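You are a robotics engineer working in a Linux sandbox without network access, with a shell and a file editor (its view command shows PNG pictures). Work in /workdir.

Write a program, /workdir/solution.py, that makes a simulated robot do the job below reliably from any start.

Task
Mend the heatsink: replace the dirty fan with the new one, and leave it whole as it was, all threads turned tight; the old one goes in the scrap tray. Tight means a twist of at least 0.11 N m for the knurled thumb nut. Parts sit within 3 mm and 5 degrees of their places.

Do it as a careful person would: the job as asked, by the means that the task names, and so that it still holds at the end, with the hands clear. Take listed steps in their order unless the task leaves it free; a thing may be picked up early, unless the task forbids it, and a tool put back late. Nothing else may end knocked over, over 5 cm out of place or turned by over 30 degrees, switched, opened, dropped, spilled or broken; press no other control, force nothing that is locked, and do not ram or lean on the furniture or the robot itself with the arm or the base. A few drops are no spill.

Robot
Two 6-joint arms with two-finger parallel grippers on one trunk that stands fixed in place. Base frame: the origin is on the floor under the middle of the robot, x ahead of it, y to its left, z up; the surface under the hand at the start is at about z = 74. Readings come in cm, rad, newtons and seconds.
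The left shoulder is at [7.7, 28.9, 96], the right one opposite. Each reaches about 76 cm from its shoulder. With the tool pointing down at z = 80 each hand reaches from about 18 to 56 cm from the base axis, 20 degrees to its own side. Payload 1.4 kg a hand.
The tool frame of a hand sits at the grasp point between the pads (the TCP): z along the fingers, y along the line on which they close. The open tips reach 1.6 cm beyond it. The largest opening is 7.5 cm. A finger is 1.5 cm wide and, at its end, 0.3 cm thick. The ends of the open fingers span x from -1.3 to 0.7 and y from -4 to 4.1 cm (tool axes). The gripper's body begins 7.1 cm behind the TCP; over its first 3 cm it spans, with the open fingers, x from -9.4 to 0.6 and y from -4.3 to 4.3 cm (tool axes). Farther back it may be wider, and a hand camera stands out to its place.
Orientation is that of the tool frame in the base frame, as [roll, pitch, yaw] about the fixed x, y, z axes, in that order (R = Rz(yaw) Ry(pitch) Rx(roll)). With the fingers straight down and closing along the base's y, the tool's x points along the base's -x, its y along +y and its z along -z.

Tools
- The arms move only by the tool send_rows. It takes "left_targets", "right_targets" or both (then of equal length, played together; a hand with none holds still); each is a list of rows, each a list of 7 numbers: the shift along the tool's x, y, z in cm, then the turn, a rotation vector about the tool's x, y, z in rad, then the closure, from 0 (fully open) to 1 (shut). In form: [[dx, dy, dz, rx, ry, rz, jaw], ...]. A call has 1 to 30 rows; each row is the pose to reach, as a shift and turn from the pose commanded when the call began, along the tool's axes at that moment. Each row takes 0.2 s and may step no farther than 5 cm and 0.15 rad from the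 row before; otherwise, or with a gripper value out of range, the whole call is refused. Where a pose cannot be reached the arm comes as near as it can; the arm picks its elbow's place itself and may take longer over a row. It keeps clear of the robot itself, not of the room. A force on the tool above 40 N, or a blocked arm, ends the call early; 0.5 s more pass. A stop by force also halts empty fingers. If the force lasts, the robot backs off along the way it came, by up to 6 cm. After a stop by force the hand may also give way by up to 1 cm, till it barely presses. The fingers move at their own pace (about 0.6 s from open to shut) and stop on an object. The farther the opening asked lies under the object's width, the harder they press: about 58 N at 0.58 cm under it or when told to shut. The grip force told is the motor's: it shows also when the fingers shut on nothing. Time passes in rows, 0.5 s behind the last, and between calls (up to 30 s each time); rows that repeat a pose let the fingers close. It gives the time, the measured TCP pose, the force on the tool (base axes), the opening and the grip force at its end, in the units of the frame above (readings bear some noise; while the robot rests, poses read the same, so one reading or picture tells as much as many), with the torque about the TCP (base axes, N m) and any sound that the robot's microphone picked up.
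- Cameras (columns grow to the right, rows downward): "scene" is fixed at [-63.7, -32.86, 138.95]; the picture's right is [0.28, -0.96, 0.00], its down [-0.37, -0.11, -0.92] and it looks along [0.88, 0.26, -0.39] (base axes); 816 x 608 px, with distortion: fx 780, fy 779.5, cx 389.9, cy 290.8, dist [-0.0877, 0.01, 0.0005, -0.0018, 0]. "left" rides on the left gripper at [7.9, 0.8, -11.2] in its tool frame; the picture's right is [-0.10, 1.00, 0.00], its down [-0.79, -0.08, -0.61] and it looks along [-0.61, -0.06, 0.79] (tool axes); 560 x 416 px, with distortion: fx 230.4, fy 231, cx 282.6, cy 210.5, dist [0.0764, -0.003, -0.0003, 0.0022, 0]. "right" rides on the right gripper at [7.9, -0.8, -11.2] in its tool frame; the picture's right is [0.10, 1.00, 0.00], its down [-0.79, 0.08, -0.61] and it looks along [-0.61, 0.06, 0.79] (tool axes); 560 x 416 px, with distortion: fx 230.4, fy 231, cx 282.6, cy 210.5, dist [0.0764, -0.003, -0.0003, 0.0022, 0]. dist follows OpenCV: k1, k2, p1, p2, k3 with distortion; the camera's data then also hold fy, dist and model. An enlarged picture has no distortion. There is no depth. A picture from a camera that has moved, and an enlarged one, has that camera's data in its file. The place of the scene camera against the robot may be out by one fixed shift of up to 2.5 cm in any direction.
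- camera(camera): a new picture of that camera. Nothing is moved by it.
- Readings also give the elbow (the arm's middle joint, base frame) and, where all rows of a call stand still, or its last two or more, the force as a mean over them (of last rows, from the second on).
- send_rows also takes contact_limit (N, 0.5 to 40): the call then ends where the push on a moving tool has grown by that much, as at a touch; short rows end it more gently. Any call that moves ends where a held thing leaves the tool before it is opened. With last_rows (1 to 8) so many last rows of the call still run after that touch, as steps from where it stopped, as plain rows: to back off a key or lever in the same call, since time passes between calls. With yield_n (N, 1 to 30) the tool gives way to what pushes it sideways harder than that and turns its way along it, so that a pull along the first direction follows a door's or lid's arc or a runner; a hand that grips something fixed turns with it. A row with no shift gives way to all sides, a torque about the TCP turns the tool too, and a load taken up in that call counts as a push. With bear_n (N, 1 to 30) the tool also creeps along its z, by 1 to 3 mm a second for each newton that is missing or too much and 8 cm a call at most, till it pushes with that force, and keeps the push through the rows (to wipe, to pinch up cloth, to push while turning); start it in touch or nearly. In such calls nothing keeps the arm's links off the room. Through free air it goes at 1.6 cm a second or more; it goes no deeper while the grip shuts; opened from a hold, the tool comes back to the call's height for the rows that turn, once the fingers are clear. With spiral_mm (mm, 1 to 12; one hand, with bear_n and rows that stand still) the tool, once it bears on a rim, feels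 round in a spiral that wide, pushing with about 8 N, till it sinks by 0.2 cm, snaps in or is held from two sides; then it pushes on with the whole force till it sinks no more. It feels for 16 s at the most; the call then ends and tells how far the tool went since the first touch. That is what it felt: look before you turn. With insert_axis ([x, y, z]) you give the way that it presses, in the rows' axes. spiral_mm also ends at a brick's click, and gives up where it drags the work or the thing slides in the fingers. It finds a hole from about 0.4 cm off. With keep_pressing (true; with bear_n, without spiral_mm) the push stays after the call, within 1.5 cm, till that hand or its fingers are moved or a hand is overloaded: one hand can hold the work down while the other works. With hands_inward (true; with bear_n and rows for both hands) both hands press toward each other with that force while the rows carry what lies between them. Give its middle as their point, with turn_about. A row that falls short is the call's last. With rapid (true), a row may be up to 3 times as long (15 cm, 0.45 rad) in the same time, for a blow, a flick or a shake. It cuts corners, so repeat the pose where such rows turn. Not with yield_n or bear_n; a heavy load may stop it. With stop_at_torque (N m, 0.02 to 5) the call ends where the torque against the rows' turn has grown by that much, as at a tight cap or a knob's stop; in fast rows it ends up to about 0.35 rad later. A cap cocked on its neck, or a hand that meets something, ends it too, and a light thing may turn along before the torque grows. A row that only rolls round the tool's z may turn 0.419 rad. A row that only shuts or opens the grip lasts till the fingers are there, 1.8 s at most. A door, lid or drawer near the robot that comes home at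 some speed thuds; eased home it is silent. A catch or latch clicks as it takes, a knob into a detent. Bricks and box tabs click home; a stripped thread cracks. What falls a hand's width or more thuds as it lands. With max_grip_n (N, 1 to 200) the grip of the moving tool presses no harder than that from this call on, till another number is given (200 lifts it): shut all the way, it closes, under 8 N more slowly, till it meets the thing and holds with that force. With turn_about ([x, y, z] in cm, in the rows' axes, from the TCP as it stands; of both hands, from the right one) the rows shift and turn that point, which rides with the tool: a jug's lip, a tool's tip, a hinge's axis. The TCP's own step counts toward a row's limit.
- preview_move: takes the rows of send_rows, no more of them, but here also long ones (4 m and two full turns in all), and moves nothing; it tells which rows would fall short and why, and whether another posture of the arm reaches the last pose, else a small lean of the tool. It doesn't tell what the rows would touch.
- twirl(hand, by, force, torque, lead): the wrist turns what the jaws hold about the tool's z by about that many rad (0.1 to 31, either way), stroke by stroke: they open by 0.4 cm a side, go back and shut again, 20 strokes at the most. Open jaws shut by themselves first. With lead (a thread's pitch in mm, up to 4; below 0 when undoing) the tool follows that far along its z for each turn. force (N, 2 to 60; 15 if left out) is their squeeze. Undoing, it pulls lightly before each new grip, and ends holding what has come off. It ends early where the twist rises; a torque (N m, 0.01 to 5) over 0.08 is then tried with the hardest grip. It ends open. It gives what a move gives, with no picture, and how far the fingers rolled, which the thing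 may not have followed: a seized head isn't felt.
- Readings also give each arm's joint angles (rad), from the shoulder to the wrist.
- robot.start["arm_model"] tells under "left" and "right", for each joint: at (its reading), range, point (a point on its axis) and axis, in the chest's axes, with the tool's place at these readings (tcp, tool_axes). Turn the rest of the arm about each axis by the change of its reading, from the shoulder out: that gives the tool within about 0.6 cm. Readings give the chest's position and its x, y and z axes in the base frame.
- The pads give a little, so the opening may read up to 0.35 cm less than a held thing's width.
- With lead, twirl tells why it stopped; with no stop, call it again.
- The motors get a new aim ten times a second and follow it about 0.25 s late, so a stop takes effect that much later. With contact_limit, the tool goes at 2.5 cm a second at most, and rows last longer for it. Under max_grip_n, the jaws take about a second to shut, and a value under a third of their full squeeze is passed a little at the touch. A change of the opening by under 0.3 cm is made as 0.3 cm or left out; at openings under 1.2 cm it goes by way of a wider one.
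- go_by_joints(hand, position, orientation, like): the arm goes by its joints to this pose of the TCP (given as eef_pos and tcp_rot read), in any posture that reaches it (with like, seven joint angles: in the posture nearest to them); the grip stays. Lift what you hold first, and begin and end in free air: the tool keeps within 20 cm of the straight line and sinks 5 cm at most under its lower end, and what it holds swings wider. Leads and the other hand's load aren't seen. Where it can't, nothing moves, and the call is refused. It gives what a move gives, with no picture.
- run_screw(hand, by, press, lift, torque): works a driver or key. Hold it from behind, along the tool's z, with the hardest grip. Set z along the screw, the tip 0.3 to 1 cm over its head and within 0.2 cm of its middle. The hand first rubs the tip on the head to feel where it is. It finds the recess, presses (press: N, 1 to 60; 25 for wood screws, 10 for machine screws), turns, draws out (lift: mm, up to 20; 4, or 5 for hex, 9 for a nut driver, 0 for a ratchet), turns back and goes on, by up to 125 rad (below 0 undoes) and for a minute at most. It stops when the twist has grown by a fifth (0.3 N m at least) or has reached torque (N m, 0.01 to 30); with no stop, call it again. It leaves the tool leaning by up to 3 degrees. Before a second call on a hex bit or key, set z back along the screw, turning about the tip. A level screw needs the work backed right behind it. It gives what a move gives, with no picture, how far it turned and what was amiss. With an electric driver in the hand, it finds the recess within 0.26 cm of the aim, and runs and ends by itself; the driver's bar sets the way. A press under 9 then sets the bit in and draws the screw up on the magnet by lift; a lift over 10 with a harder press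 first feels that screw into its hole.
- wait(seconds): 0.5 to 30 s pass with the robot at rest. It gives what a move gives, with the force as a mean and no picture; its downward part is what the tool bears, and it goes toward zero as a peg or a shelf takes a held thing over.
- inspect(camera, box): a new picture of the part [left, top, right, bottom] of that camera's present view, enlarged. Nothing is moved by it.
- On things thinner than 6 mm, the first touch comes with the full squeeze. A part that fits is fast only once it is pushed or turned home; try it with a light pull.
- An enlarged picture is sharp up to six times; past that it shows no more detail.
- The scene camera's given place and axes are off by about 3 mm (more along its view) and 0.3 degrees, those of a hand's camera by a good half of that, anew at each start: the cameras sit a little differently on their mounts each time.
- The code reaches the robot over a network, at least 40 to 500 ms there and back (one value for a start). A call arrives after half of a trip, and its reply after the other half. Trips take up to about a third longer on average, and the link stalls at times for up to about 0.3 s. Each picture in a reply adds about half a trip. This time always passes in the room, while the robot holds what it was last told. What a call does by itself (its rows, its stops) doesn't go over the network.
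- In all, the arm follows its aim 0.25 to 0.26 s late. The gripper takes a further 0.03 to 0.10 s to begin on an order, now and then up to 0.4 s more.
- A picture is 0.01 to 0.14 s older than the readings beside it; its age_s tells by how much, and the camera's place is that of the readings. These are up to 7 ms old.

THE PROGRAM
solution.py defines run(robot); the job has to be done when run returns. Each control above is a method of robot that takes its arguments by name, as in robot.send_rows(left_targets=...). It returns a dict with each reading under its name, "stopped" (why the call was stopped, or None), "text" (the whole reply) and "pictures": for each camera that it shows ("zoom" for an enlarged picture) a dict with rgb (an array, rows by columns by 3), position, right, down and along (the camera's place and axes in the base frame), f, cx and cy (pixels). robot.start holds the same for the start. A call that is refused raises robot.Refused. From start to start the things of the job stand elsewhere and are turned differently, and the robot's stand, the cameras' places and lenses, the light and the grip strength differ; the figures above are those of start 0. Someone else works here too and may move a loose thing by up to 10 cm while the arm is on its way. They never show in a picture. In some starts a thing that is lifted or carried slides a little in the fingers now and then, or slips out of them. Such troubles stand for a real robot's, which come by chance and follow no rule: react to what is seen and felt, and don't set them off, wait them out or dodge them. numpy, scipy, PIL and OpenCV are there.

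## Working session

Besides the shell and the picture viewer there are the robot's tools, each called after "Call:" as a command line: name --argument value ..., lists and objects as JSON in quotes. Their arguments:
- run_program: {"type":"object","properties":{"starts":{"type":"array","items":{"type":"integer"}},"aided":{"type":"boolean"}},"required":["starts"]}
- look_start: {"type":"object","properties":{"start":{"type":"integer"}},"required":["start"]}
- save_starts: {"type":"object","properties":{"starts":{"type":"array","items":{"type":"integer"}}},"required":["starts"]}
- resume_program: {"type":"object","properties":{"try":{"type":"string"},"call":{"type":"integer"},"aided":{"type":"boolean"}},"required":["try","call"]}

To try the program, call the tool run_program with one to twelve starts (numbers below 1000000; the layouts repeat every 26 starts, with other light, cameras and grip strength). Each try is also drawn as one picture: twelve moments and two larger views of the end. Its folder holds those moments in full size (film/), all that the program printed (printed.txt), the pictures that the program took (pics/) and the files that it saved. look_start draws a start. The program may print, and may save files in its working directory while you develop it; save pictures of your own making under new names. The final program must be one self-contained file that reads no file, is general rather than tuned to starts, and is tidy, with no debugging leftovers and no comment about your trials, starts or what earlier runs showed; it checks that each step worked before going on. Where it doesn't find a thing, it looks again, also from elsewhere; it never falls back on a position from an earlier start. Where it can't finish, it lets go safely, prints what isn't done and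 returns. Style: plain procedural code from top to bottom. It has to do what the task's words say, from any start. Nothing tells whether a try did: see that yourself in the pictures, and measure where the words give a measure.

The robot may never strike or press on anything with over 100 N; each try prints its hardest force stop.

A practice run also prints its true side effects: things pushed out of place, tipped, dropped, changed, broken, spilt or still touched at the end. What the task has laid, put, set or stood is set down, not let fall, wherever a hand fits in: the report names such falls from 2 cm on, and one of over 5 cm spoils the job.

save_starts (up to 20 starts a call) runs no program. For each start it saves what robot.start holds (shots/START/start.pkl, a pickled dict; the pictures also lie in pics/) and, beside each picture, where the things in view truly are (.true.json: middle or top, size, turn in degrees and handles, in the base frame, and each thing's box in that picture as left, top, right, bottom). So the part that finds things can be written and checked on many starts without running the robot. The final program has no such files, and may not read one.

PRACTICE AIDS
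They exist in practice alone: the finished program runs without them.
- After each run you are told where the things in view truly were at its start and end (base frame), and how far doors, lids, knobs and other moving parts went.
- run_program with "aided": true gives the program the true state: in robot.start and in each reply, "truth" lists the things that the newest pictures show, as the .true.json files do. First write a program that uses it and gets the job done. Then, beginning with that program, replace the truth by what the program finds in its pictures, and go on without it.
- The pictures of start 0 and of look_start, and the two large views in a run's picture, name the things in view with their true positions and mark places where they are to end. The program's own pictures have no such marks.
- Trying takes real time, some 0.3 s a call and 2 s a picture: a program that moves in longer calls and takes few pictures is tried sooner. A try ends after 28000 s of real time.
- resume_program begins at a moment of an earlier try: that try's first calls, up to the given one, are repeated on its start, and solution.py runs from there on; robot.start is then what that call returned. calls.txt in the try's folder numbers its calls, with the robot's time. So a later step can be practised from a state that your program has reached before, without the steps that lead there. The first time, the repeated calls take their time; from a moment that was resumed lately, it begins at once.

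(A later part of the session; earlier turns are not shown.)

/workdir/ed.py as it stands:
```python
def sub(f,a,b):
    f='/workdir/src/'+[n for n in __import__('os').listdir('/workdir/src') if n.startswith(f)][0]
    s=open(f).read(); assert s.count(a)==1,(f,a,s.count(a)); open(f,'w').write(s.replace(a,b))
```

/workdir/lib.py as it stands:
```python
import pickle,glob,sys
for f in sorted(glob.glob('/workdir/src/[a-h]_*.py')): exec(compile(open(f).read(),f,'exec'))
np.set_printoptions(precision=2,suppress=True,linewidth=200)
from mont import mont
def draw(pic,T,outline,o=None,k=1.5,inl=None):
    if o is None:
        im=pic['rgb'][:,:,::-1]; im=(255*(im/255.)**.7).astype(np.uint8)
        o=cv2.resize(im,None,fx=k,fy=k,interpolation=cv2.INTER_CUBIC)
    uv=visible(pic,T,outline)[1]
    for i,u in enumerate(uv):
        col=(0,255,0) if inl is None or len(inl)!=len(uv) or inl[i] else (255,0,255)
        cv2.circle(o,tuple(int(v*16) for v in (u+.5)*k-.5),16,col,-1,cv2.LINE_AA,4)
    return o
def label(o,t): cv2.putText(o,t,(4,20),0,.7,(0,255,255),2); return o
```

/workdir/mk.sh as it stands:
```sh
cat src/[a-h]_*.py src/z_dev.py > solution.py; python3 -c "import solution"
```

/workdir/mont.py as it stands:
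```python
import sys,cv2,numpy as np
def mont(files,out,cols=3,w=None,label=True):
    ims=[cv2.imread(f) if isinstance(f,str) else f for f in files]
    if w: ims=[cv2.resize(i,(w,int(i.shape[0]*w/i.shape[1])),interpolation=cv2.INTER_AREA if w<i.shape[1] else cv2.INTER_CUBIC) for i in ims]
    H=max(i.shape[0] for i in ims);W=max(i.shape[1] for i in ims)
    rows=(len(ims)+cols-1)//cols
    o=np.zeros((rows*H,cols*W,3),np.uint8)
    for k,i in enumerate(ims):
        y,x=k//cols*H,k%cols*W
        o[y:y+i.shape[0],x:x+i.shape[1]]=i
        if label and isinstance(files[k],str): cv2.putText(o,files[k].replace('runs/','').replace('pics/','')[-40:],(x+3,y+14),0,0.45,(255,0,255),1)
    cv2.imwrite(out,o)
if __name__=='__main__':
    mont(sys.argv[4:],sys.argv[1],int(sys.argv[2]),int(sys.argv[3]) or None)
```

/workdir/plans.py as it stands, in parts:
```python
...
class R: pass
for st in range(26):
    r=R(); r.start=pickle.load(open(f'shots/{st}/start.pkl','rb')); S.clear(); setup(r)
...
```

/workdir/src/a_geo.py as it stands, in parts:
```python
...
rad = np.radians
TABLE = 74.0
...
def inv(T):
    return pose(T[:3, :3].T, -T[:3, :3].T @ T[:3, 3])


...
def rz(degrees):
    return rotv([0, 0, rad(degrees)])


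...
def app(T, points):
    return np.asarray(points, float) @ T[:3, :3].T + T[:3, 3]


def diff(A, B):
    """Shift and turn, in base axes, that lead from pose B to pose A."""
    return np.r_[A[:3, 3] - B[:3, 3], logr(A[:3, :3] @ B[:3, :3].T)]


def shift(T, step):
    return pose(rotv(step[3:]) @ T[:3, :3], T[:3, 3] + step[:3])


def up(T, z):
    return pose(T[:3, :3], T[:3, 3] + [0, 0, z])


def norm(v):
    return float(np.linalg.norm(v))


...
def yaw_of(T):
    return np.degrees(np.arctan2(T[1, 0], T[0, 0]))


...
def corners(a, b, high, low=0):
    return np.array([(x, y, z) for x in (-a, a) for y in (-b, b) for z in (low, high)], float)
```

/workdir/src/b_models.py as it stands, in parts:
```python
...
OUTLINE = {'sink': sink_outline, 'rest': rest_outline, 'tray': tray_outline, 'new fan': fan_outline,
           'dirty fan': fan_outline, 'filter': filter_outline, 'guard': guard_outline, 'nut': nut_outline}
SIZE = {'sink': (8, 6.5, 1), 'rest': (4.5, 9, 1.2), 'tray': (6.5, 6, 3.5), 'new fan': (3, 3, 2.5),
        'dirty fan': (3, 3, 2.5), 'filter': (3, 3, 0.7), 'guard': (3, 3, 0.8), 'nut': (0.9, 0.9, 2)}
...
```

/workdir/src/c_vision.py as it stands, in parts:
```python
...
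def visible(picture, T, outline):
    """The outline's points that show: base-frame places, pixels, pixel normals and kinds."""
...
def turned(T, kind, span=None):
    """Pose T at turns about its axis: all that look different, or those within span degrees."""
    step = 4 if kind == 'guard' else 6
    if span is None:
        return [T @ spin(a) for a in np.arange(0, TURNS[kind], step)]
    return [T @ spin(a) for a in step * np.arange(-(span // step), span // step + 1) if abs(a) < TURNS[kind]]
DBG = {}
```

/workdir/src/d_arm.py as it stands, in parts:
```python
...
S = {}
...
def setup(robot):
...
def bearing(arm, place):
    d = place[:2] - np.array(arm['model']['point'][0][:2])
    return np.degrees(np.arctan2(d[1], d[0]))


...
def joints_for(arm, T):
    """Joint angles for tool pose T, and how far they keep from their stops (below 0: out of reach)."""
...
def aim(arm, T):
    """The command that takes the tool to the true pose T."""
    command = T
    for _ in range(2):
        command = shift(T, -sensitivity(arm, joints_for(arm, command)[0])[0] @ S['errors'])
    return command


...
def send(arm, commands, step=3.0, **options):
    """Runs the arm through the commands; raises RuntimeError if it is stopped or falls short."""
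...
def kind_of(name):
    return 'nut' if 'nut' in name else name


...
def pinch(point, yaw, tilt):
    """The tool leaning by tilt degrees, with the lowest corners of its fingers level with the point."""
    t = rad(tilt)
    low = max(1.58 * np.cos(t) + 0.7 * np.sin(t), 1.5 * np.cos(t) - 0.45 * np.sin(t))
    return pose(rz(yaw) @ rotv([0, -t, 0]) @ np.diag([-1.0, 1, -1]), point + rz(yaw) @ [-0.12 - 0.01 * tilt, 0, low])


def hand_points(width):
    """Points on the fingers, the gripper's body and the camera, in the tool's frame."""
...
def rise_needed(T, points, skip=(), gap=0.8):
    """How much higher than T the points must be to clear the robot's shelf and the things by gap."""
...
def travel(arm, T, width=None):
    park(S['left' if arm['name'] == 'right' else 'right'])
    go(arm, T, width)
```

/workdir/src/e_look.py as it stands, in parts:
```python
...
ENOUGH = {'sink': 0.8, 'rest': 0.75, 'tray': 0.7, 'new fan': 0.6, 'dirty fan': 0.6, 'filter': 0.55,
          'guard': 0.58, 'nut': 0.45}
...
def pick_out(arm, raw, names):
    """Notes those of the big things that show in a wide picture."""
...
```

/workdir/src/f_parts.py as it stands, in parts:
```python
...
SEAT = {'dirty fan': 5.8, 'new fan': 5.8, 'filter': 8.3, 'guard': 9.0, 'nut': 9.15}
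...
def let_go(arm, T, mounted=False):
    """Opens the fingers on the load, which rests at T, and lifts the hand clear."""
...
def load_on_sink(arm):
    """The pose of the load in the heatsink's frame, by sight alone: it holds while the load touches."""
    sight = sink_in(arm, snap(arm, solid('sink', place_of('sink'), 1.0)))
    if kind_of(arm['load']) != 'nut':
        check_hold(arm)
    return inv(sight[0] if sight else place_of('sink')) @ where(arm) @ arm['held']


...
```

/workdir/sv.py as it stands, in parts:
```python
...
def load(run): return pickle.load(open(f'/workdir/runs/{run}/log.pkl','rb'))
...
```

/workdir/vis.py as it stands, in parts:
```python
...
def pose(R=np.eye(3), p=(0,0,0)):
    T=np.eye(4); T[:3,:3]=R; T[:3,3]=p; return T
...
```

```bash
cd /workdir; head -c 600 runs/028_start1/printed.txt; echo; python3 - <<'E'
import pickle,re,numpy as np
o=pickle.load(open('runs/028_start1/pv.pkl','rb'))
print(o[0][6][:700])
import collections
tab=collections.defaultdict(str)
for h,x,y,turn,tilt,n,text,T,(j,m),need in o:
    c='B' if 'body' in text else 'J' if 'at its end' in text else 'o' if 'short' in text and 'no row' not in text.lower() else '.'
    tab[h,x,y,tilt]+=' %s%s'%(c,'m' if m<.12 else 'h' if need>0 else ' ')
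for k,v in tab.items(): print(k,v)
print(set(re.sub(r'[-\d.]+','#',t[6])[:260] for t in o).__len__())
E
```

```text
{'stopped': None, 'text': "left hand would fall short: row 7, 8 (row 7: the arm would meet the robot's body; short by 4.0 cm and 0.0 rad; no clear posture reaches the last pose from here)", 'left hand would fall short': "row 7, 8 (row 7: the arm would meet the robot's body; short by 4.0 cm and 0.0 rad; no clear posture reaches the last pose from here)", 'truth': [{'name': 'new fan', 'centre': [29.9, 1.9, 75.2], 'size': [6.0, 6.0, 2.5], 'yaw': 8.0, 'tilt': 0, 'foot_top_z': [74.0, 76.5]}, {'name': 'dust filter', 'centre': [48.8, 9.2, 82.6], 'size': [6.0, 6.0, 0.7], 'yaw': -135.0, 'tilt': 0, 'foo
left hand would fall short: row 7, 8 (row 7: the arm would meet the robot's body; short by 4.0 cm and 0.0 rad; no clear posture reaches the last pose from here)
('left', 20, -2, -10)  Bh Bh Bh Bh .  .  . 
('left', 20, -2, 8)  Bh Bh Bh Bh Bh .h Bh
('left', 20, -10, -10)  Bh Bh Bh Jh .  .  . 
('left', 20, -10, 8)  Bh Bh Bh Bh Bh .h Bh
('left', 20, -22, -10)  Jh Jm Jm Jm Jm Jm J 
('left', 20, -22, 8)  Jm Jm Jm Jm Jm Jm Jm
('left', 23, -6, -10)  Bh Bh B  .  .  .  . 
('left', 23, -6, 8)  Bh Bh B  .h Bh .h .h
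('left', 26, 0, -10)  Bh Bh .  .  .  .  . 
('left', 26, 0, 8)  B  B  .  .  .h .h .h
('left', 26, -6, -10)  Bh Bh .  .  .  .  . 
('left', 26, -6, 8)  B  B  .  .  .h .h .h
('left', 23, -14, -10)  Bh Bh Jm Jm Jm .  . 
('left', 23, -14, 8)  Bh Bh B  .h Bh .h .h
('right', 20, -2, -10)  .  .  .  Bh Bh Bh Bh
('right', 20, -2, 8)  Bh .h Bh Bh Bh Bh Bh
('right', 20, -10, -10)  B  .  .  Bh Bh Bh Bh
('right', 20, -10, 8)  Bh .h Bh Bh Bh Bh Bh
('right', 20, -22, -10)  Bh B  .  .  Bh Bh Bh
('right', 20, -22, 8)  Bh Bh Bh Bh Bh Bh Bh
('right', 23, -6, -10)  .  .  .  .  .  Bh Bh
('right', 23, -6, 8)  .h .h .h .h .  Bh Bh
('right', 26, 0, -10)  .  .  .  .  .  Bh Bh
('right', 26, 0, 8)  .h .h .h .  .  B  B 
('right', 26, -6, -10)  .  .  .  .  .  B  Bh
('right', 26, -6, 8)  .h .h .h .h .  .  B 
('right', 23, -14, -10)  .  .  .  .  .  Bh Bh
('right', 23, -14, 8)  .h .h .h .h .  Bh Bh
19
```

```bash
cd /workdir; cat > t3.py <<'E'
from lib import *
import itertools
o=[t for t in pickle.load(open('runs/028_start1/pv.pkl','rb')) if 'at its end' not in t[6] and t[8][1]>0]
B=np.array(['body' in t[6] for t in o]); print(len(o),B.sum())
def dist(P,X0,Z0): return np.hypot(np.maximum(P[...,0]-X0,0),np.maximum(P[...,2]-Z0,0)).min(-1)
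res=[]
for zb,xb,cam in itertools.product((-7.1,-10),(-9.4,-7,-12),(0,1)):
    pts=np.array([(x,y,z) for x in (xb,0.6) for y in (-4.3,4.3) for z in (zb,-13)]+[(0,4,0),(0,-4,0)]+([(9.6,0,-9.7),(11.3,0,-11.9)] if cam else []))
    P=np.array([app(t[7],pts) for t in o])
    for X0 in np.arange(8,17,1.):
        for Z0 in np.arange(82,92,1.):
            d=dist(P,X0,Z0)
            for m in np.arange(0.5,6,.5): res.append((((d<m)!=B).sum(),((d>=m)&B).sum(),zb,xb,cam,X0,Z0,m))
res.sort()
for r in res[:6]: print(r)
for r in [r for r in res if r[1]==0][:6]: print(r)
E
python3 t3.py
```

```text
178 88
(np.int64(4), np.int64(2), -10, -12, 0, np.float64(12.0), np.float64(86.0), np.float64(5.5))
(np.int64(5), np.int64(2), -10, -12, 0, np.float64(12.0), np.float64(87.0), np.float64(5.5))
(np.int64(5), np.int64(2), -10, -12, 0, np.float64(13.0), np.float64(87.0), np.float64(4.5))
(np.int64(5), np.int64(2), -10, -12, 0, np.float64(14.0), np.float64(87.0), np.float64(3.5))
(np.int64(5), np.int64(2), -10, -12, 0, np.float64(15.0), np.float64(87.0), np.float64(2.5))
(np.int64(5), np.int64(2), -10, -12, 0, np.float64(15.0), np.float64(88.0), np.float64(2.5))
(np.int64(25), np.int64(0), -10, -12, 0, np.float64(14.0), np.float64(86.0), np.float64(5.0))
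(np.int64(25), np.int64(0), -10, -12, 0, np.float64(14.0), np.float64(87.0), np.float64(5.0))
(np.int64(25), np.int64(0), -10, -12, 0, np.float64(15.0), np.float64(86.0), np.float64(4.0))
(np.int64(25), np.int64(0), -10, -12, 0, np.float64(15.0), np.float64(87.0), np.float64(4.0))
(np.int64(25), np.int64(0), -10, -12, 0, np.float64(16.0), np.float64(86.0), np.float64(3.0))
(np.int64(25), np.int64(0), -10, -12, 0, np.float64(16.0), np.float64(87.0), np.float64(3.0))
```

```bash
cd /workdir; python3 - <<'E'
from ed import sub
sub('d','''def rise_needed(T, points, skip=(), gap=0.8):
    """How much higher than T the points must be to clear the robot's shelf and the things by gap."""
    points, need = app(T, points), 0.0
    boxes = [(pose(p=(0, 0, TABLE)), (15, 45, 12))]
    for name, thing in S['things'].items():
        if name not in skip and not thing['mounted'] and name not in (S['left']['load'], S['right']['load']):
            sizes = [(8, 6.5, 1), (6, 4.2, 5.8), (3.4, 3.4, 11.6)] if name == 'sink' else [SIZE[kind_of(name)]]
            level = pose(rz(yaw_of(thing['pose'])), thing['pose'][:3, 3])
            boxes += [(level, size) for size in sizes]
    for frame, (a, b, high) in boxes:
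        local = app(inv(frame), points)
''','''def rise_needed(T, points, skip=(), gap=0.8):
    """How much higher than T the points must be to clear the things and the robot's shelf by gap.
    The robot itself keeps the bulk of the wrist farther from the shelf than that."""
    points, shelf, need = app(T, points), pose(p=(0, 0, TABLE)), 0.0
    boxes = [(points, shelf, (15, 45, 12)), (app(T, corners(6.3, 4.3, -10, -13) - [5.7, 0, 0]), shelf, (16.7, 45, 14.5))]
    for name, thing in S['things'].items():
        if name not in skip and not thing['mounted'] and name not in (S['left']['load'], S['right']['load']):
            sizes = [(8, 6.5, 1), (6, 4.2, 5.8), (3.4, 3.4, 11.6)] if name == 'sink' else [SIZE[kind_of(name)]]
            level = pose(rz(yaw_of(thing['pose'])), thing['pose'][:3, 3])
            boxes += [(points, level, size) for size in sizes]
    for places, frame, (a, b, high) in boxes:
        local = app(inv(frame), places)
''')
sub('d','''    margin = min(joints_for(arm, up(T, z))[1] for z in {0.0, rise})
    hit = rise_needed(T, hand_points(width), skip)
    return (100 * (margin < 0.12) + 30 * (hit > 0) + 10 * hit + 10 * max(0, 0.45 - margin)
''','''    command = aim(arm, T, 1)
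    margin = min(joints_for(arm, up(command, z))[1] for z in {0.0, rise})
    hit = rise_needed(T, hand_points(width), skip)
    barred = any(norm(diff(command, B) * [1, 1, 0.3, 6, 6, 6]) < 3.5 for B in arm['barred'])
    return (100 * (margin < 0.08) + 30 * (hit > 0) + 10 * hit + 50 * barred + 10 * max(0, 0.45 - margin)
''')
sub('d','''def aim(arm, T):''','''def aim(arm, T, rounds=2):''')
sub('d','''    for _ in range(2):
        command = shift''','''    for _ in range(rounds):
        command = shift''')
sub('d',"load=None, looks=0,","load=None, barred=[], looks=0,")
sub('d','''        if trouble:
            arm.update(command=arm['read'], adrift=True)
''','''        if trouble:
            arm['barred'].append((batch + commands)[-1])
            arm.update(command=arm['read'], adrift=True)
''')
sub('d','''    commands = []
    for X, height in zip(way, z):
        outward = rz(bearing(arm, X[:3, 3])) @ [0, -1, 0]
        leaning = (shift(up(X, height - X[2, 3]), np.r_[0, 0, 0, rad(a) * outward]) for a in range(0, 41, 4))
        commands.append(aim(arm, next((L for L in leaning if joints_for(arm, L)[1] > 0.1), X)))
''','''    commands = [eased(arm, aim(arm, up(X, height - X[2, 3]))) for X, height in zip(way, z)]
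''')
sub('d','''def go(arm, T, width=None):''','''def eased(arm, T):
    """T, leaned outward as far as it takes to keep the wrist off its stop."""
    outward = rz(bearing(arm, T[:3, 3])) @ [0, -1, 0]
    leaning = (shift(T, np.r_[0, 0, 0, rad(a) * outward]) for a in range(0, 41, 4))
    return next((L for L in leaning if joints_for(arm, L)[1] > 0.1), T)


def go(arm, T, width=None):''')
sub('d',"send(arm, commands[1:] + [aim(arm, T)], 1.8)","send(arm, commands[1:] + [eased(arm, aim(arm, T))], 1.8)")
# survey
sub('e',"""    for views in (((32, 13, -40), (32, 13, 40)), ((30, 13, 0), (28, 25, 0), (36, 2, 0)), ((26, 2, -80), (26, 2, 80))):
        for side, arm in ((1, S['left']), (-1, S['right'])):
            for x, y, yaw in views:
                missing = [name for name in names if not S['things'].get(name, {}).get('sure')]
                if not missing and arm['looks'] > 1:
                    break
                travel(arm, pinch(np.array([x, side * y, TABLE + 23]), side * yaw, 0), None if arm['load'] else 7.5)
""","""    for views in SURVEY_VIEWS:
        for side, arm in ((1, S['left']), (-1, S['right'])):
            for x, y, yaw, tilt in views:
                missing = [name for name in names if not S['things'].get(name, {}).get('sure')]
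                if not missing and arm['looks'] > 2:
                    break
                travel(arm, pinch(np.array([x, side * y, TABLE + 23]), side * yaw, tilt), None if arm['load'] else 7.5)
""")
sub('e',"""FINGER_SOLIDS = (""","""# The left hand's x, y, turn and tilt for looks over the table; the right hand mirrors them.
SURVEY_VIEWS = (((34, 10, -20, 20), (32, 13, -40, 0), (32, 13, 40, 0)),
                ((30, 13, 0, 0), (28, 25, 0, 0), (36, 2, 0, 8), (42, 20, 0, 25)),
                ((26, 2, -80, 0), (26, 2, 80, 0), (44, 0, -30, 20)))
FINGER_SOLIDS = (""")
sub('e',"turned(sink, 'sink', 88), radius","turned(sink, 'sink', 18), radius")
sub('e',"""        if share > ENOUGH[name] + 0.1:
""","""        shown = visible(picture, seen, OUTLINE[name])[4].mean()
        if share > ENOUGH[name] + 0.1 and shown > (0.75 if name == 'sink' else 0.6):
""")
sub('e',"""                    pick_out(arm, raw, ['sink'])
                    S['doubt'][-3:, -3:] += 9 * np.eye(3)
""","""                    pick_out(arm, raw, ['sink'])
                    S['doubt'][-3:, -3:] += 9 * np.eye(3)
""")
sub('f',"""    DBG['peck'](load_on_sink(arm), goal)
    let_go(""","""    part = load_on_sink(arm)
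    DBG['peck'](part, goal)
    if part[2, 3] > SEAT[name] + 0.3:
        raise RuntimeError('the %s sticks on the studs' % name)
    let_go(""")
E
cat > t3.py <<'E'
from lib import *
class R: pass
r=R(); r.start=pickle.load(open(f'shots/1/start.pkl','rb')); setup(r)
o=[t for t in pickle.load(open('runs/028_start1/pv.pkl','rb')) if 'at its end' not in t[6] and t[8][1]>0]
import collections
print(collections.Counter(('body' in t[6], t[9]>0, rise_needed(t[7],hand_points(7.5))>0) for t in o))
E
python3 t3.py; sed -i 's/for st in range(26)/for st in map(int,sys.argv[1:])/' plans.py; python3 plans.py 0 6 7 11 12 15 16 18 21 22 25
```

```text
Counter({(True, np.True_, np.True_): 75, (False, False, False): 58, (False, np.True_, np.True_): 31, (True, False, np.True_): 11, (True, False, False): 2, (False, False, np.True_): 1})
0 [38.2 -1.4] gua 0.9 r t7 | fil 0.8 r t7 | dir 0.8 l t7 | new 2.8 r t10 | fil 0.8 r t7 | gua 0.9 r t7 ['2.0', '2.0']
6 [38.2 -1.4] gua 0.9 r t7 | fil 0.8 r t7 | dir 0.8 l t7 | new 2.4 r t16 | fil 0.8 r t7 | gua 0.9 r t7 ['2.0', '2.0']
7 [38.2 -1.4] gua 0.9 r t7 | fil 0.8 r t7 | dir 0.8 l t7 | new 2.9 r t10 | fil 0.8 r t7 | gua 0.9 r t7 ['2.0', '2.0']
11 [ 48.8 -12. ] gua 1.1 r t7 | fil 1.1 r t7 | dir 2.4 l t37 | new 3.5 r t0 | fil 1.1 r t7 | gua 1.1 r t7 ['2.0', '2.2']
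12 [38.2 -1.4] gua 0.9 r t7 | fil 0.8 r t7 | dir 0.8 l t7 | new 2.4 l t10 | fil 0.8 r t7 | gua 0.9 r t7 ['2.0', '2.0']
15 [ 45.3 -15.6] gua 1.0 r t7 | fil 1.1 r t7 | dir 2.4 l t37 | new 1.7 r t0 | fil 1.1 r t7 | gua 1.0 r t7 ['2.0', '2.0']
16 [38.2 -1.4] gua 0.9 r t7 | fil 0.8 r t7 | dir 0.8 l t7 | new 3.1 r t10 | fil 0.8 r t7 | gua 0.9 r t7 ['2.0', '2.0']
18 [ 41.7 -12. ] gua 1.0 r t7 | fil 1.0 r t7 | dir 1.6 l t24 | new 3.6 r t10 | fil 1.0 r t7 | gua 1.0 r t7 ['2.0', '2.0']
21 [38.2 -1.4] gua 0.9 r t7 | fil 0.8 r t7 | dir 0.8 l t7 | new 2.6 l t10 | fil 0.8 r t7 | gua 0.9 r t7 ['2.0', '2.0']
22 [45.3  5.7] gua 1.6 r t24 | fil 1.0 l t16 | dir 1.2 l t16 | new 1.9 l t16 | fil 1.0 l t16 | gua 1.6 r t24 ['2.4', '2.0']
25 [41.7 -4.9] gua 1.0 r t7 | fil 0.9 r t7 | dir 1.0 l t16 | new 5.6 l t10 | fil 0.9 r t7 | gua 1.0 r t7 ['2.0', '2.0']
```

```bash
cd /workdir; sh mk.sh
```

```text
(no output)
```

Call:
run_program --starts '[104,108,110,115,119,120,122,126,129,106]'

```text
start 104: the program ran to its end; ended at 1159 s after 532 calls; force stops 0; side effects: none; picture: runs/029_start104/film.png
truly, at the start (base frame, cm): new fan middle [20.5, -9.7, 75.2], turned -87.0 degrees; dust filter middle [38.2, -1.4, 82.6], turned -135.0 degrees; wire guard middle [38.2, -1.4, 83.4], turned -135.0 degrees; knurled thumb nut middle [38.2, 2.1, 84.1], turned -135.0 degrees; knurled thumb nut middle [38.2, -4.9, 84.1], turned -135.0 degrees; dirty fan middle [38.2, -1.4, 81.0], turned -135.0 degrees; cool scrap top [49.9, 13.1, 74.4], turned -135.0 degrees; copper heatsink middle [38.2, -1.4, 78.9], turned -135.0 degrees; scrap tray middle [49.9, 13.1, 75.7], turned -135.0 degrees; ribbed parts rest middle [33.6, -19.4, 74.6], turned -135.0 degrees; brown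 parts box lid flap middle [20.5, -24.0, 74.1], turned to 0.0 degrees (shut 90.0, open 0.0); brown parts box lid middle [14.0, -30.6, 74.1], turned to 0.0 degrees (shut 90.0, open 0.0); brown parts box right lid wing middle [21.7, -37.9, 74.1], turned to 0.0 degrees (shut 90.0, open 0.0); brown parts box left back ear middle [-1.2, -29.2, 74.1], turned to 0.0 degrees (shut 90.0, open 0.0); brown parts box back wall middle [7.1, -37.4, 74.1], turned to -0.0 degrees (shut 90.0, open 0.0); leaflet middle [58.7, -33.9, 87.3], turned -141.0 degrees
truly, at the end (base frame, cm): dust filter middle [36.5, -22.5, 75.5], turned -135.0 degrees; wire guard middle [30.8, -16.6, 75.4], turned -135.0 degrees; knurled thumb nut middle [27.8, 3.0, 75.0], turned -166.0 degrees; knurled thumb nut middle [31.2, 6.5, 75.0], turned -166.0 degrees; dirty fan middle [49.7, 13.2, 75.6], turned -135.0 degrees; cool scrap top [49.9, 13.1, 74.4], turned -135.0 degrees; brown parts box right lid wing middle [21.7, -37.9, 74.1], turned to 0.0 degrees (shut 90.0, open 0.0); brown parts box lid flap middle [20.5, -24.0, 74.1], turned to 0.0 degrees (shut 90.0, open 0.0); brown parts box right back ear middle [15.3, -45.7, 74.1], turned to 0.0 degrees (shut 90.0, open 0.0); brown parts box lid middle [14.0, -30.6, 74.1], turned to 0.0 degrees (shut 90.0, open 0.0); ribbed parts rest middle [33.6, -19.4, 74.6], turned -135.0 degrees; brown parts box back wall middle [7.1, -37.4, 74.1], turned to -0.0 degrees (shut 90.0, open 0.0); leaflet middle [58.7, -33.9, 87.3], turned -141.0 degrees; door lever middle [57.3, 58.9, 102.1], turned to -0.0 degrees (shut 0.0, open 40.0); leaflet middle [23.6, -68.1, 87.3], turned -135.0 degrees; brown parts box right side middle [8.2, -53.0, 74.1], turned to 0.0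 degrees (shut 90.0, open 0.0)
truly, parts that move: brown parts box lid flap turns from 90 (shut) to 0 (open) degrees: 0 at the start, 0 to 0 on the way, 0 at the end; brown parts box lid turns from 90 (shut) to 0 (open) degrees: 0 at the start, 0 to 0 on the way, 0 at the end; brown parts box right lid wing turns from 90 (shut) to 0 (open) degrees: 0 at the start, 0 to 0 on the way, 0 at the end; brown parts box left back ear turns from 90 (shut) to 0 (open) degrees: 0 at the start, 0 to 0 on the way, 0 at the end; brown parts box back wall turns from 90 (shut) to 0 (open) degrees: -0 at the start, -0 to -0 on the way, -0 at the end; brown parts box right back ear turns from 90 (shut) to 0 (open) degrees: 0 at the start, 0 to 0 on the way, 0 at the end; door lever turns from 0 (shut) to 40 (open) degrees: -0 at the start, -0 to -0 on the way, -0 at the end; brown parts box right side turns from 90 (shut) to 0 (open) degrees: 0 at the start, 0 to 0 on the way, 0 at the end
Trying again: the new fan is not where it was
Trying again: left hand out of reach, approached as far as the arm can
Trying again: right hand out of reach, approached as far as the arm can
Trying again: right hand out of reach, approached as far as the arm can
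Trying again: right hand out of reach, approached as far as the arm can
Trying again: left hand out of reach, approached as far as the arm can
Giving up: left hand out of reach, approached as far as the arm can. Not done: mount the new fan, mount the filter, mount the guard, tighten the first nut, tighten the second nut.

start 108: the program ran to its end; ended at 1756 s after 834 calls; force stops 0; side effects: none; picture: runs/029_start108/film.png
truly, at the start (base frame, cm): new fan middle [29.0, -19.4, 75.2], turned -148.0 degrees; dust filter middle [48.8, -12.0, 82.6], turned -135.0 degrees; wire guard middle [48.8, -12.0, 83.4], turned -135.0 degrees; knurled thumb nut middle [48.8, -8.5, 84.1], turned -135.0 degrees; knurled thumb nut middle [48.8, -15.5, 84.1], turned -135.0 degrees; dirty fan middle [48.8, -12.0, 81.0], turned -135.0 degrees; cool scrap top [60.5, 2.5, 74.4], turned -135.0 degrees; brown parts box lid flap middle [31.1, -34.6, 74.1], turned to 0.0 degrees (shut 90.0, open 0.0); ribbed parts rest middle [44.2, -30.0, 74.6], turned -135.0 degrees; brown parts box left lid wing middle [17.3, -33.4, 74.1], turned to 0.0 degrees (shut 90.0, open 0.0); brown parts box lid middle [24.6, -41.2, 74.1], turned to 0.0 degrees (shut 90.0, open 0.0); copper heatsink middle [48.8, -12.0, 78.9], turned -135.0 degrees; brown parts box right lid wing middle [32.3, -48.5, 74.1], turned to 0.0 degrees (shut 90.0, open 0.0); brown parts box back wall middle [17.7, -48.0, 74.1], turned to -0.0 degrees (shut 90.0, open 0.0); brown parts box right back ear middle [26.0, -56.3, 74.1], turned to 0.0 degrees (shut 90.0, open 0.0); scrap tray middle [60.5, 2.5, 75.7], turned -135.0 degrees
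truly, at the end (base frame, cm): new fan middle [48.8, -12.0, 81.0], turned -135.0 degrees; dust filter middle [48.8, -12.0, 82.6], turned -135.0 degrees; wire guard middle [48.8, -12.0, 83.4], turned -135.0 degrees; knurled thumb nut middle [48.8, -8.5, 84.1], turned 162.0 degrees; knurled thumb nut middle [48.8, -15.6, 84.1], turned -116.0 degrees; dirty fan middle [60.6, 2.4, 75.6], turned -135.0 degrees; cool scrap top [60.5, 2.5, 74.4], turned -135.0 degrees; brown parts box lid flap middle [31.1, -34.6, 74.1], turned to 0.0 degrees (shut 90.0, open 0.0); brown parts box lid middle [24.6, -41.2, 74.1], turned to 0.0 degrees (shut 90.0, open 0.0); brown parts box left lid wing middle [17.3, -33.4, 74.1], turned to 0.0 degrees (shut 90.0, open 0.0); brown parts box right lid wing middle [32.3, -48.5, 74.1], turned to 0.0 degrees (shut 90.0, open 0.0); brown parts box back wall middle [17.7, -48.0, 74.1], turned to -0.0 degrees (shut 90.0, open 0.0); ribbed parts rest middle [44.2, -30.0, 74.6], turned -135.0 degrees; brown parts box right back ear middle [26.0, -56.3, 74.1], turned to 0.0 degrees (shut 90.0, open 0.0); brown parts box middle [10.5, -55.3, 74.1], turned -45.0 degrees; door middle [47.5, 68.7, 99.9], turned to 0.0 degrees (shut 0.0, open 100.0)
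truly, parts that move: brown parts box lid flap turns from 90 (shut) to 0 (open) degrees: 0 at the start, 0 to 0 on the way, 0 at the end; brown parts box left lid wing turns from 90 (shut) to 0 (open) degrees: 0 at the start, 0 to 0 on the way, 0 at the end; brown parts box lid turns from 90 (shut) to 0 (open) degrees: 0 at the start, 0 to 0 on the way, 0 at the end; brown parts box right lid wing turns from 90 (shut) to 0 (open) degrees: 0 at the start, 0 to 0 on the way, 0 at the end; brown parts box back wall turns from 90 (shut) to 0 (open) degrees: -0 at the start, -0 to -0 on the way, -0 at the end; brown parts box right back ear turns from 90 (shut) to 0 (open) degrees: 0 at the start, 0 to 0 on the way, 0 at the end; door turns from 0 (shut) to 100 (open) degrees: 0 at the start, 0 to 0 on the way, 0 at the end; door lever turns from 0 (shut) to 40 (open) degrees: -0 at the start, -0 to -0 on the way, -0 at the end
Trying again: the filter does not go onto the studs
Trying again: the second nut does not show on its stud
Trying again: the second nut does not show on its stud
Trying again: the second nut does not show on its stud
Trying again: the second nut does not show on its stud
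Trying again: the second nut does not show on its stud
Trying again: the second nut does not show on its stud
Giving up: the second nut does not show on its stud. Not done: tighten the second nut.

start 110: the program ran to its end; ended at 1404 s after 724 calls; force stops 0; side effects: none; picture: runs/029_start110/film.png
truly, at the start (base frame, cm): new fan middle [23.5, -5.9, 75.2], turned -145.0 degrees; dust filter middle [38.2, -1.4, 82.6], turned -135.0 degrees; wire guard middle [38.2, -1.4, 83.4], turned -135.0 degrees; knurled thumb nut middle [38.2, 2.1, 84.1], turned -135.0 degrees; knurled thumb nut middle [38.2, -4.9, 84.1], turned -135.0 degrees; dirty fan middle [38.2, -1.4, 81.0], turned -135.0 degrees; cool scrap top [49.8, 13.1, 74.4], turned -135.0 degrees; ribbed parts rest middle [33.6, -19.4, 74.6], turned -135.0 degrees; brown parts box lid flap middle [20.5, -24.0, 74.1], turned to 0.0 degrees (shut 90.0, open 0.0); copper heatsink middle [38.2, -1.4, 78.9], turned -135.0 degrees; scrap tray middle [49.8, 13.1, 75.7], turned -135.0 degrees; brown parts box lid middle [14.0, -30.6, 74.1], turned to 0.0 degrees (shut 90.0, open 0.0); brown parts box right lid wing middle [21.7, -37.9, 74.1], turned to 0.0 degrees (shut 90.0, open 0.0); leaflet middle [70.1, -21.5, 87.3], turned -135.0 degrees
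truly, at the end (base frame, cm): new fan middle [38.3, -1.4, 81.0], turned -135.0 degrees; dust filter middle [38.3, -1.4, 82.6], turned -135.0 degrees; wire guard middle [38.2, -1.4, 83.4], turned -135.0 degrees; knurled thumb nut middle [38.2, 2.1, 84.1], turned 140.0 degrees; knurled thumb nut middle [38.2, -4.9, 84.1], turned -142.0 degrees; dirty fan middle [49.5, 13.5, 75.6], turned -135.0 degrees; cool scrap top [49.8, 13.1, 74.4], turned -135.0 degrees; brown parts box right lid wing middle [21.7, -37.9, 74.1], turned to 0.0 degrees (shut 90.0, open 0.0); brown parts box right back ear middle [15.4, -45.7, 74.1], turned to 0.0 degrees (shut 90.0, open 0.0); brown parts box lid middle [14.0, -30.6, 74.1], turned to 0.0 degrees (shut 90.0, open 0.0); brown parts box lid flap middle [20.5, -24.0, 74.1], turned to 0.0 degrees (shut 90.0, open 0.0); ribbed parts rest middle [33.6, -19.4, 74.6], turned -135.0 degrees; leaflet middle [23.6, -68.1, 87.3], turned -135.0 degrees; scrap tray middle [49.8, 13.1, 75.7], turned -135.0 degrees; door middle [36.9, 79.3, 99.9], turned to 0.0 degrees (shut 0.0, open 100.0)
truly, parts that move: brown parts box lid flap turns from 90 (shut) to 0 (open) degrees: 0 at the start, 0 to 0 on the way, 0 at the end; brown parts box lid turns from 90 (shut) to 0 (open) degrees: 0 at the start, 0 to 0 on the way, 0 at the end; brown parts box right lid wing turns from 90 (shut) to 0 (open) degrees: 0 at the start, 0 to 0 on the way, 0 at the end; brown parts box right back ear turns from 90 (shut) to 0 (open) degrees: 0 at the start, 0 to 0 on the way, 0 at the end; door lever turns from 0 (shut) to 40 (open) degrees: -0 at the start, -0 to -0 on the way, -0 at the end; door turns from 0 (shut) to 100 (open) degrees: 0 at the start, 0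 to 0 on the way, 0 at the end
Trying again: the second nut has not taken the thread

start 115: the program ran to its end; ended at 637 s after 307 calls; force stops 0; side effects: none; picture: runs/029_start115/film.png
truly, at the start (base frame, cm): new fan middle [33.5, -15.9, 75.2], turned 44.0 degrees; dust filter middle [48.8, -12.0, 82.6], turned -135.0 degrees; wire guard middle [48.8, -12.0, 83.4], turned -135.0 degrees; knurled thumb nut middle [48.8, -8.5, 84.1], turned -135.0 degrees; knurled thumb nut middle [48.8, -15.6, 84.1], turned -135.0 degrees; dirty fan middle [48.8, -12.0, 81.0], turned -135.0 degrees; cool scrap top [60.5, 2.5, 74.4], turned -135.0 degrees; ribbed parts rest middle [44.2, -30.1, 74.6], turned -135.0 degrees; brown parts box lid flap middle [31.1, -34.6, 74.1], turned to 0.0 degrees (shut 90.0, open 0.0); copper heatsink middle [48.8, -12.0, 78.9], turned -135.0 degrees; brown parts box left lid wing middle [17.3, -33.4, 74.1], turned to 0.0 degrees (shut 90.0, open 0.0); brown parts box lid middle [24.6, -41.2, 74.1], turned to 0.0 degrees (shut 90.0, open 0.0); brown parts box right lid wing middle [32.3, -48.5, 74.1], turned to 0.0 degrees (shut 90.0, open 0.0); brown parts box back wall middle [17.7, -48.0, 74.1], turned to -0.0 degrees (shut 90.0, open 0.0); scrap tray middle [60.5, 2.5, 75.7], turned -135.0 degrees; leaflet middle [69.4, -41.2, 87.3], turned -142.0 degrees
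truly, at the end (base frame, cm): new fan middle [33.5, -15.9, 75.2], turned 44.0 degrees; dust filter middle [47.2, -32.8, 75.5], turned 135.0 degrees; wire guard middle [41.6, -27.0, 75.4], turned -135.0 degrees; knurled thumb nut middle [38.7, -7.1, 75.0], turned -169.0 degrees; knurled thumb nut middle [42.1, -3.6, 75.0], turned -166.0 degrees; dirty fan middle [48.8, -12.0, 81.0], turned -135.0 degrees; cool scrap top [60.5, 2.5, 74.4], turned -135.0 degrees; brown parts box lid flap middle [31.1, -34.6, 74.1], turned to 0.0 degrees (shut 90.0, open 0.0); brown parts box lid middle [24.6, -41.2, 74.1], turned to 0.0 degrees (shut 90.0, open 0.0); brown parts box left lid wing middle [17.3, -33.4, 74.1], turned to 0.0 degrees (shut 90.0, open 0.0); brown parts box right lid wing middle [32.3, -48.5, 74.1], turned to 0.0 degrees (shut 90.0, open 0.0); brown parts box back wall middle [17.7, -48.0, 74.1], turned to -0.0 degrees (shut 90.0, open 0.0); ribbed parts rest middle [44.2, -30.1, 74.6], turned -135.0 degrees; brown parts box right back ear middle [26.0, -56.4, 74.1], turned to 0.0 degrees (shut 90.0, open 0.0); brown parts box middle [10.5, -55.3, 74.1], turned -45.0 degrees; door middle [47.5, 68.7, 99.9], turned to 0.0 degrees (shut 0.0, open 100.0)
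truly, parts that move: brown parts box lid flap turns from 90 (shut) to 0 (open) degrees: 0 at the start, 0 to 0 on the way, 0 at the end; brown parts box left lid wing turns from 90 (shut) to 0 (open) degrees: 0 at the start, 0 to 0 on the way, 0 at the end; brown parts box lid turns from 90 (shut) to 0 (open) degrees: 0 at the start, 0 to 0 on the way, 0 at the end; brown parts box right lid wing turns from 90 (shut) to 0 (open) degrees: 0 at the start, 0 to 0 on the way, 0 at the end; brown parts box back wall turns from 90 (shut) to 0 (open) degrees: -0 at the start, -0 to -0 on the way, -0 at the end; brown parts box right side turns from 90 (shut) to 0 (open) degrees: 0 at the start, 0 to 0 on the way, 0 at the end; brown parts box right back ear turns from 90 (shut) to 0 (open) degrees: 0 at the start, 0 to 0 on the way, 0 at the end; door turns from 0 (shut) to 100 (open) degrees: 0 at the start, 0 to 0 on the way, 0 at the end
Trying again: the heatsink is not where it was
Trying again: the heatsink is not where it was
Trying again: the heatsink is not where it was
Trying again: the heatsink is not where it was
Trying again: the heatsink is not where it was
Trying again: the heatsink is not where it was
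Giving up: the heatsink is not where it was. Not done: scrap the dirty fan, mount the new fan, mount the filter, mount the guard, tighten the first nut, tighten the second nut.

start 119: the program ran to its end; ended at 680 s after 382 calls; force stops 0; side effects: none; picture: runs/029_start119/film.png
truly, at the start (base frame, cm): new fan middle [27.5, -21.1, 75.2], turned -49.0 degrees; dust filter middle [45.3, -15.6, 82.6], turned -135.0 degrees; wire guard middle [45.3, -15.6, 83.4], turned -135.0 degrees; knurled thumb nut middle [45.3, -12.0, 84.1], turned -135.0 degrees; knurled thumb nut middle [45.3, -19.1, 84.1], turned -135.0 degrees; dirty fan middle [45.3, -15.6, 81.0], turned -135.0 degrees; cool scrap top [56.9, -1.1, 74.4], turned -135.0 degrees; ribbed parts rest middle [40.7, -33.6, 74.6], turned -135.0 degrees; brown parts box lid flap middle [27.6, -38.2, 74.1], turned to 0.0 degrees (shut 90.0, open 0.0); copper heatsink middle [45.3, -15.6, 78.9], turned -135.0 degrees; brown parts box lid middle [21.0, -44.7, 74.1], turned to 0.0 degrees (shut 90.0, open 0.0); brown parts box left lid wing middle [13.7, -37.0, 74.1], turned to 0.0 degrees (shut 90.0, open 0.0); brown parts box right lid wing middle [28.8, -52.0, 74.1], turned to 0.0 degrees (shut 90.0, open 0.0); brown parts box back wall middle [14.2, -51.6, 74.1], turned to -0.0 degrees (shut 90.0, open 0.0); brown parts box right back ear middle [22.4, -59.9, 74.1], turned to 0.0 degrees (shut 90.0, open 0.0); leaflet middle [68.5, -41.4, 87.3], turned -131.0 degrees
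truly, at the end (base frame, cm): new fan middle [27.5, -21.1, 75.2], turned -49.0 degrees; dust filter middle [43.7, -36.9, 78.0], turned 131.0 degrees; wire guard middle [37.8, -30.4, 75.4], turned 135.0 degrees; knurled thumb nut middle [52.6, -25.5, 75.0], turned 154.0 degrees; knurled thumb nut middle [49.0, -28.4, 75.0], turned 151.0 degrees; dirty fan middle [43.8, -36.1, 76.4], turned 135.0 degrees; cool scrap top [56.9, -1.1, 74.4], turned -135.0 degrees; brown parts box lid flap middle [27.6, -38.2, 74.1], turned to 0.0 degrees (shut 90.0, open 0.0); brown parts box lid middle [21.0, -44.7, 74.1], turned to 0.0 degrees (shut 90.0, open 0.0); brown parts box left lid wing middle [13.7, -37.0, 74.1], turned to 0.0 degrees (shut 90.0, open 0.0); ribbed parts rest middle [40.7, -33.6, 74.6], turned -135.0 degrees; brown parts box right lid wing middle [28.8, -52.0, 74.1], turned to 0.0 degrees (shut 90.0, open 0.0); door middle [44.0, 65.2, 99.9], turned to 0.0 degrees (shut 0.0, open 100.0); brown parts box back wall middle [14.2, -51.6, 74.1], turned to -0.0 degrees (shut 90.0, open 0.0); brown parts box right back ear middle [22.4, -59.9, 74.1], turned to 0.0 degrees (shut 90.0, open 0.0); copper heatsink middle [45.2, -15.6, 78.9], turned -135.0 degrees
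truly, parts that move: brown parts box lid flap turns from 90 (shut) to 0 (open) degrees: 0 at the start, 0 to 0 on the way, 0 at the end; brown parts box lid turns from 90 (shut) to 0 (open) degrees: 0 at the start, 0 to 0 on the way, 0 at the end; brown parts box left lid wing turns from 90 (shut) to 0 (open) degrees: 0 at the start, 0 to 0 on the way, 0 at the end; brown parts box right lid wing turns from 90 (shut) to 0 (open) degrees: 0 at the start, 0 to 0 on the way, 0 at the end; brown parts box back wall turns from 90 (shut) to 0 (open) degrees: -0 at the start, -0 to -0 on the way, -0 at the end; brown parts box right back ear turns from 90 (shut) to 0 (open) degrees: 0 at the start, 0 to 0 on the way, 0 at the end; door turns from 0 (shut) to 100 (open) degrees: 0 at the start, 0 to 0 on the way, 0 at the end; door lever turns from 0 (shut) to 40 (open) degrees: -0 at the start, -0 to -0 on the way, -0 at the end
Trying again: the filter is not where it was
Trying again: the filter is not where it was
Trying again: the filter is not where it was
Trying again: the filter is not where it was
Trying again: the filter is not where it was
Trying again: the filter is not where it was
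Giving up: the filter is not where it was. Not done: lay the filter aside, scrap the dirty fan, mount the new fan, mount the filter, mount the guard, tighten the first nut, tighten the second nut.

start 120: the program ran to its end; ended at 1103 s after 594 calls; force stops 0; side effects: none; picture: runs/029_start120/film.png
truly, at the start (base frame, cm): new fan middle [20.7, -7.3, 75.2], turned -130.0 degrees; dust filter middle [38.2, -1.4, 82.6], turned -135.0 degrees; wire guard middle [38.2, -1.4, 83.4], turned -135.0 degrees; knurled thumb nut middle [38.2, 2.1, 84.1], turned -135.0 degrees; knurled thumb nut middle [38.2, -4.9, 84.1], turned -135.0 degrees; dirty fan middle [38.2, -1.4, 81.0], turned -135.0 degrees; cool scrap top [49.8, 13.1, 74.4], turned -135.0 degrees; ribbed parts rest middle [33.6, -19.4, 74.6], turned -135.0 degrees; brown parts box lid flap middle [20.5, -24.0, 74.1], turned to 0.0 degrees (shut 90.0, open 0.0); copper heatsink middle [38.2, -1.4, 78.9], turned -135.0 degrees; scrap tray middle [49.8, 13.1, 75.7], turned -135.0 degrees; brown parts box lid middle [14.0, -30.6, 74.1], turned to 0.0 degrees (shut 90.0, open 0.0); brown parts box right lid wing middle [21.7, -37.9, 74.1], turned to 0.0 degrees (shut 90.0, open 0.0); leaflet middle [69.8, -18.5, 87.3], turned -125.0 degrees
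truly, at the end (base frame, cm): new fan middle [38.1, -1.4, 81.0], turned -135.0 degrees; dust filter middle [38.2, -1.4, 82.6], turned -135.0 degrees; wire guard middle [38.1, -1.4, 83.4], turned -135.0 degrees; knurled thumb nut middle [38.2, 2.1, 84.1], turned -170.0 degrees; knurled thumb nut middle [34.9, 12.0, 74.9], turned 136.0 degrees; dirty fan middle [49.8, 13.2, 75.6], turned -135.0 degrees; cool scrap top [49.8, 13.1, 74.4], turned -135.0 degrees; brown parts box right lid wing middle [21.7, -37.9, 74.1], turned to 0.0 degrees (shut 90.0, open 0.0); brown parts box lid flap middle [20.5, -24.0, 74.1], turned to 0.0 degrees (shut 90.0, open 0.0); brown parts box lid middle [14.0, -30.6, 74.1], turned to 0.0 degrees (shut 90.0, open 0.0); brown parts box right back ear middle [15.4, -45.7, 74.1], turned to 0.0 degrees (shut 90.0, open 0.0); ribbed parts rest middle [33.6, -19.4, 74.6], turned -135.0 degrees; door lever middle [57.3, 58.9, 102.1], turned to -0.0 degrees (shut 0.0, open 40.0); leaflet middle [23.6, -68.1, 87.3], turned -135.0 degrees; brown parts box right side middle [8.2, -53.0, 74.1], turned to 0.0 degrees (shut 90.0, open 0.0); scrap tray middle [49.8, 13.1, 75.7], turned -135.0 degrees
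truly, parts that move: brown parts box lid flap turns from 90 (shut) to 0 (open) degrees: 0 at the start, 0 to 0 on the way, 0 at the end; brown parts box lid turns from 90 (shut) to 0 (open) degrees: 0 at the start, 0 to 0 on the way, 0 at the end; brown parts box right lid wing turns from 90 (shut) to 0 (open) degrees: 0 at the start, 0 to 0 on the way, 0 at the end; brown parts box right side turns from 90 (shut) to 0 (open) degrees: 0 at the start, 0 to 0 on the way, 0 at the end; brown parts box right back ear turns from 90 (shut) to 0 (open) degrees: 0 at the start, 0 to 0 on the way, 0 at the end; door lever turns from 0 (shut) to 40 (open) degrees: -0 at the start, -0 to -0 on the way, -0 at the end; door turns from 0 (shut) to 100 (open) degrees: 0 at the start, 0 to 0 on the way, 0 at the end; brown parts box back wall turns from 90 (shut) to 0 (open) degrees: -0 at the start, -0 to -0 on the way, -0 at the end
Trying again: the rest is not where it was
Trying again: the second nut is not where it was
Trying again: no arm can take the second nut there
Trying again: no arm can take the second nut there
Trying again: no arm can take the second nut there
Trying again: no arm can take the second nut there
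Trying again: no arm can take the second nut there
Giving up: no arm can take the second nut there. Not done: tighten the second nut.

start 122: the program ran to its end; ended at 1698 s after 888 calls; force stops 0; side effects: none; picture: runs/029_start122/film.png
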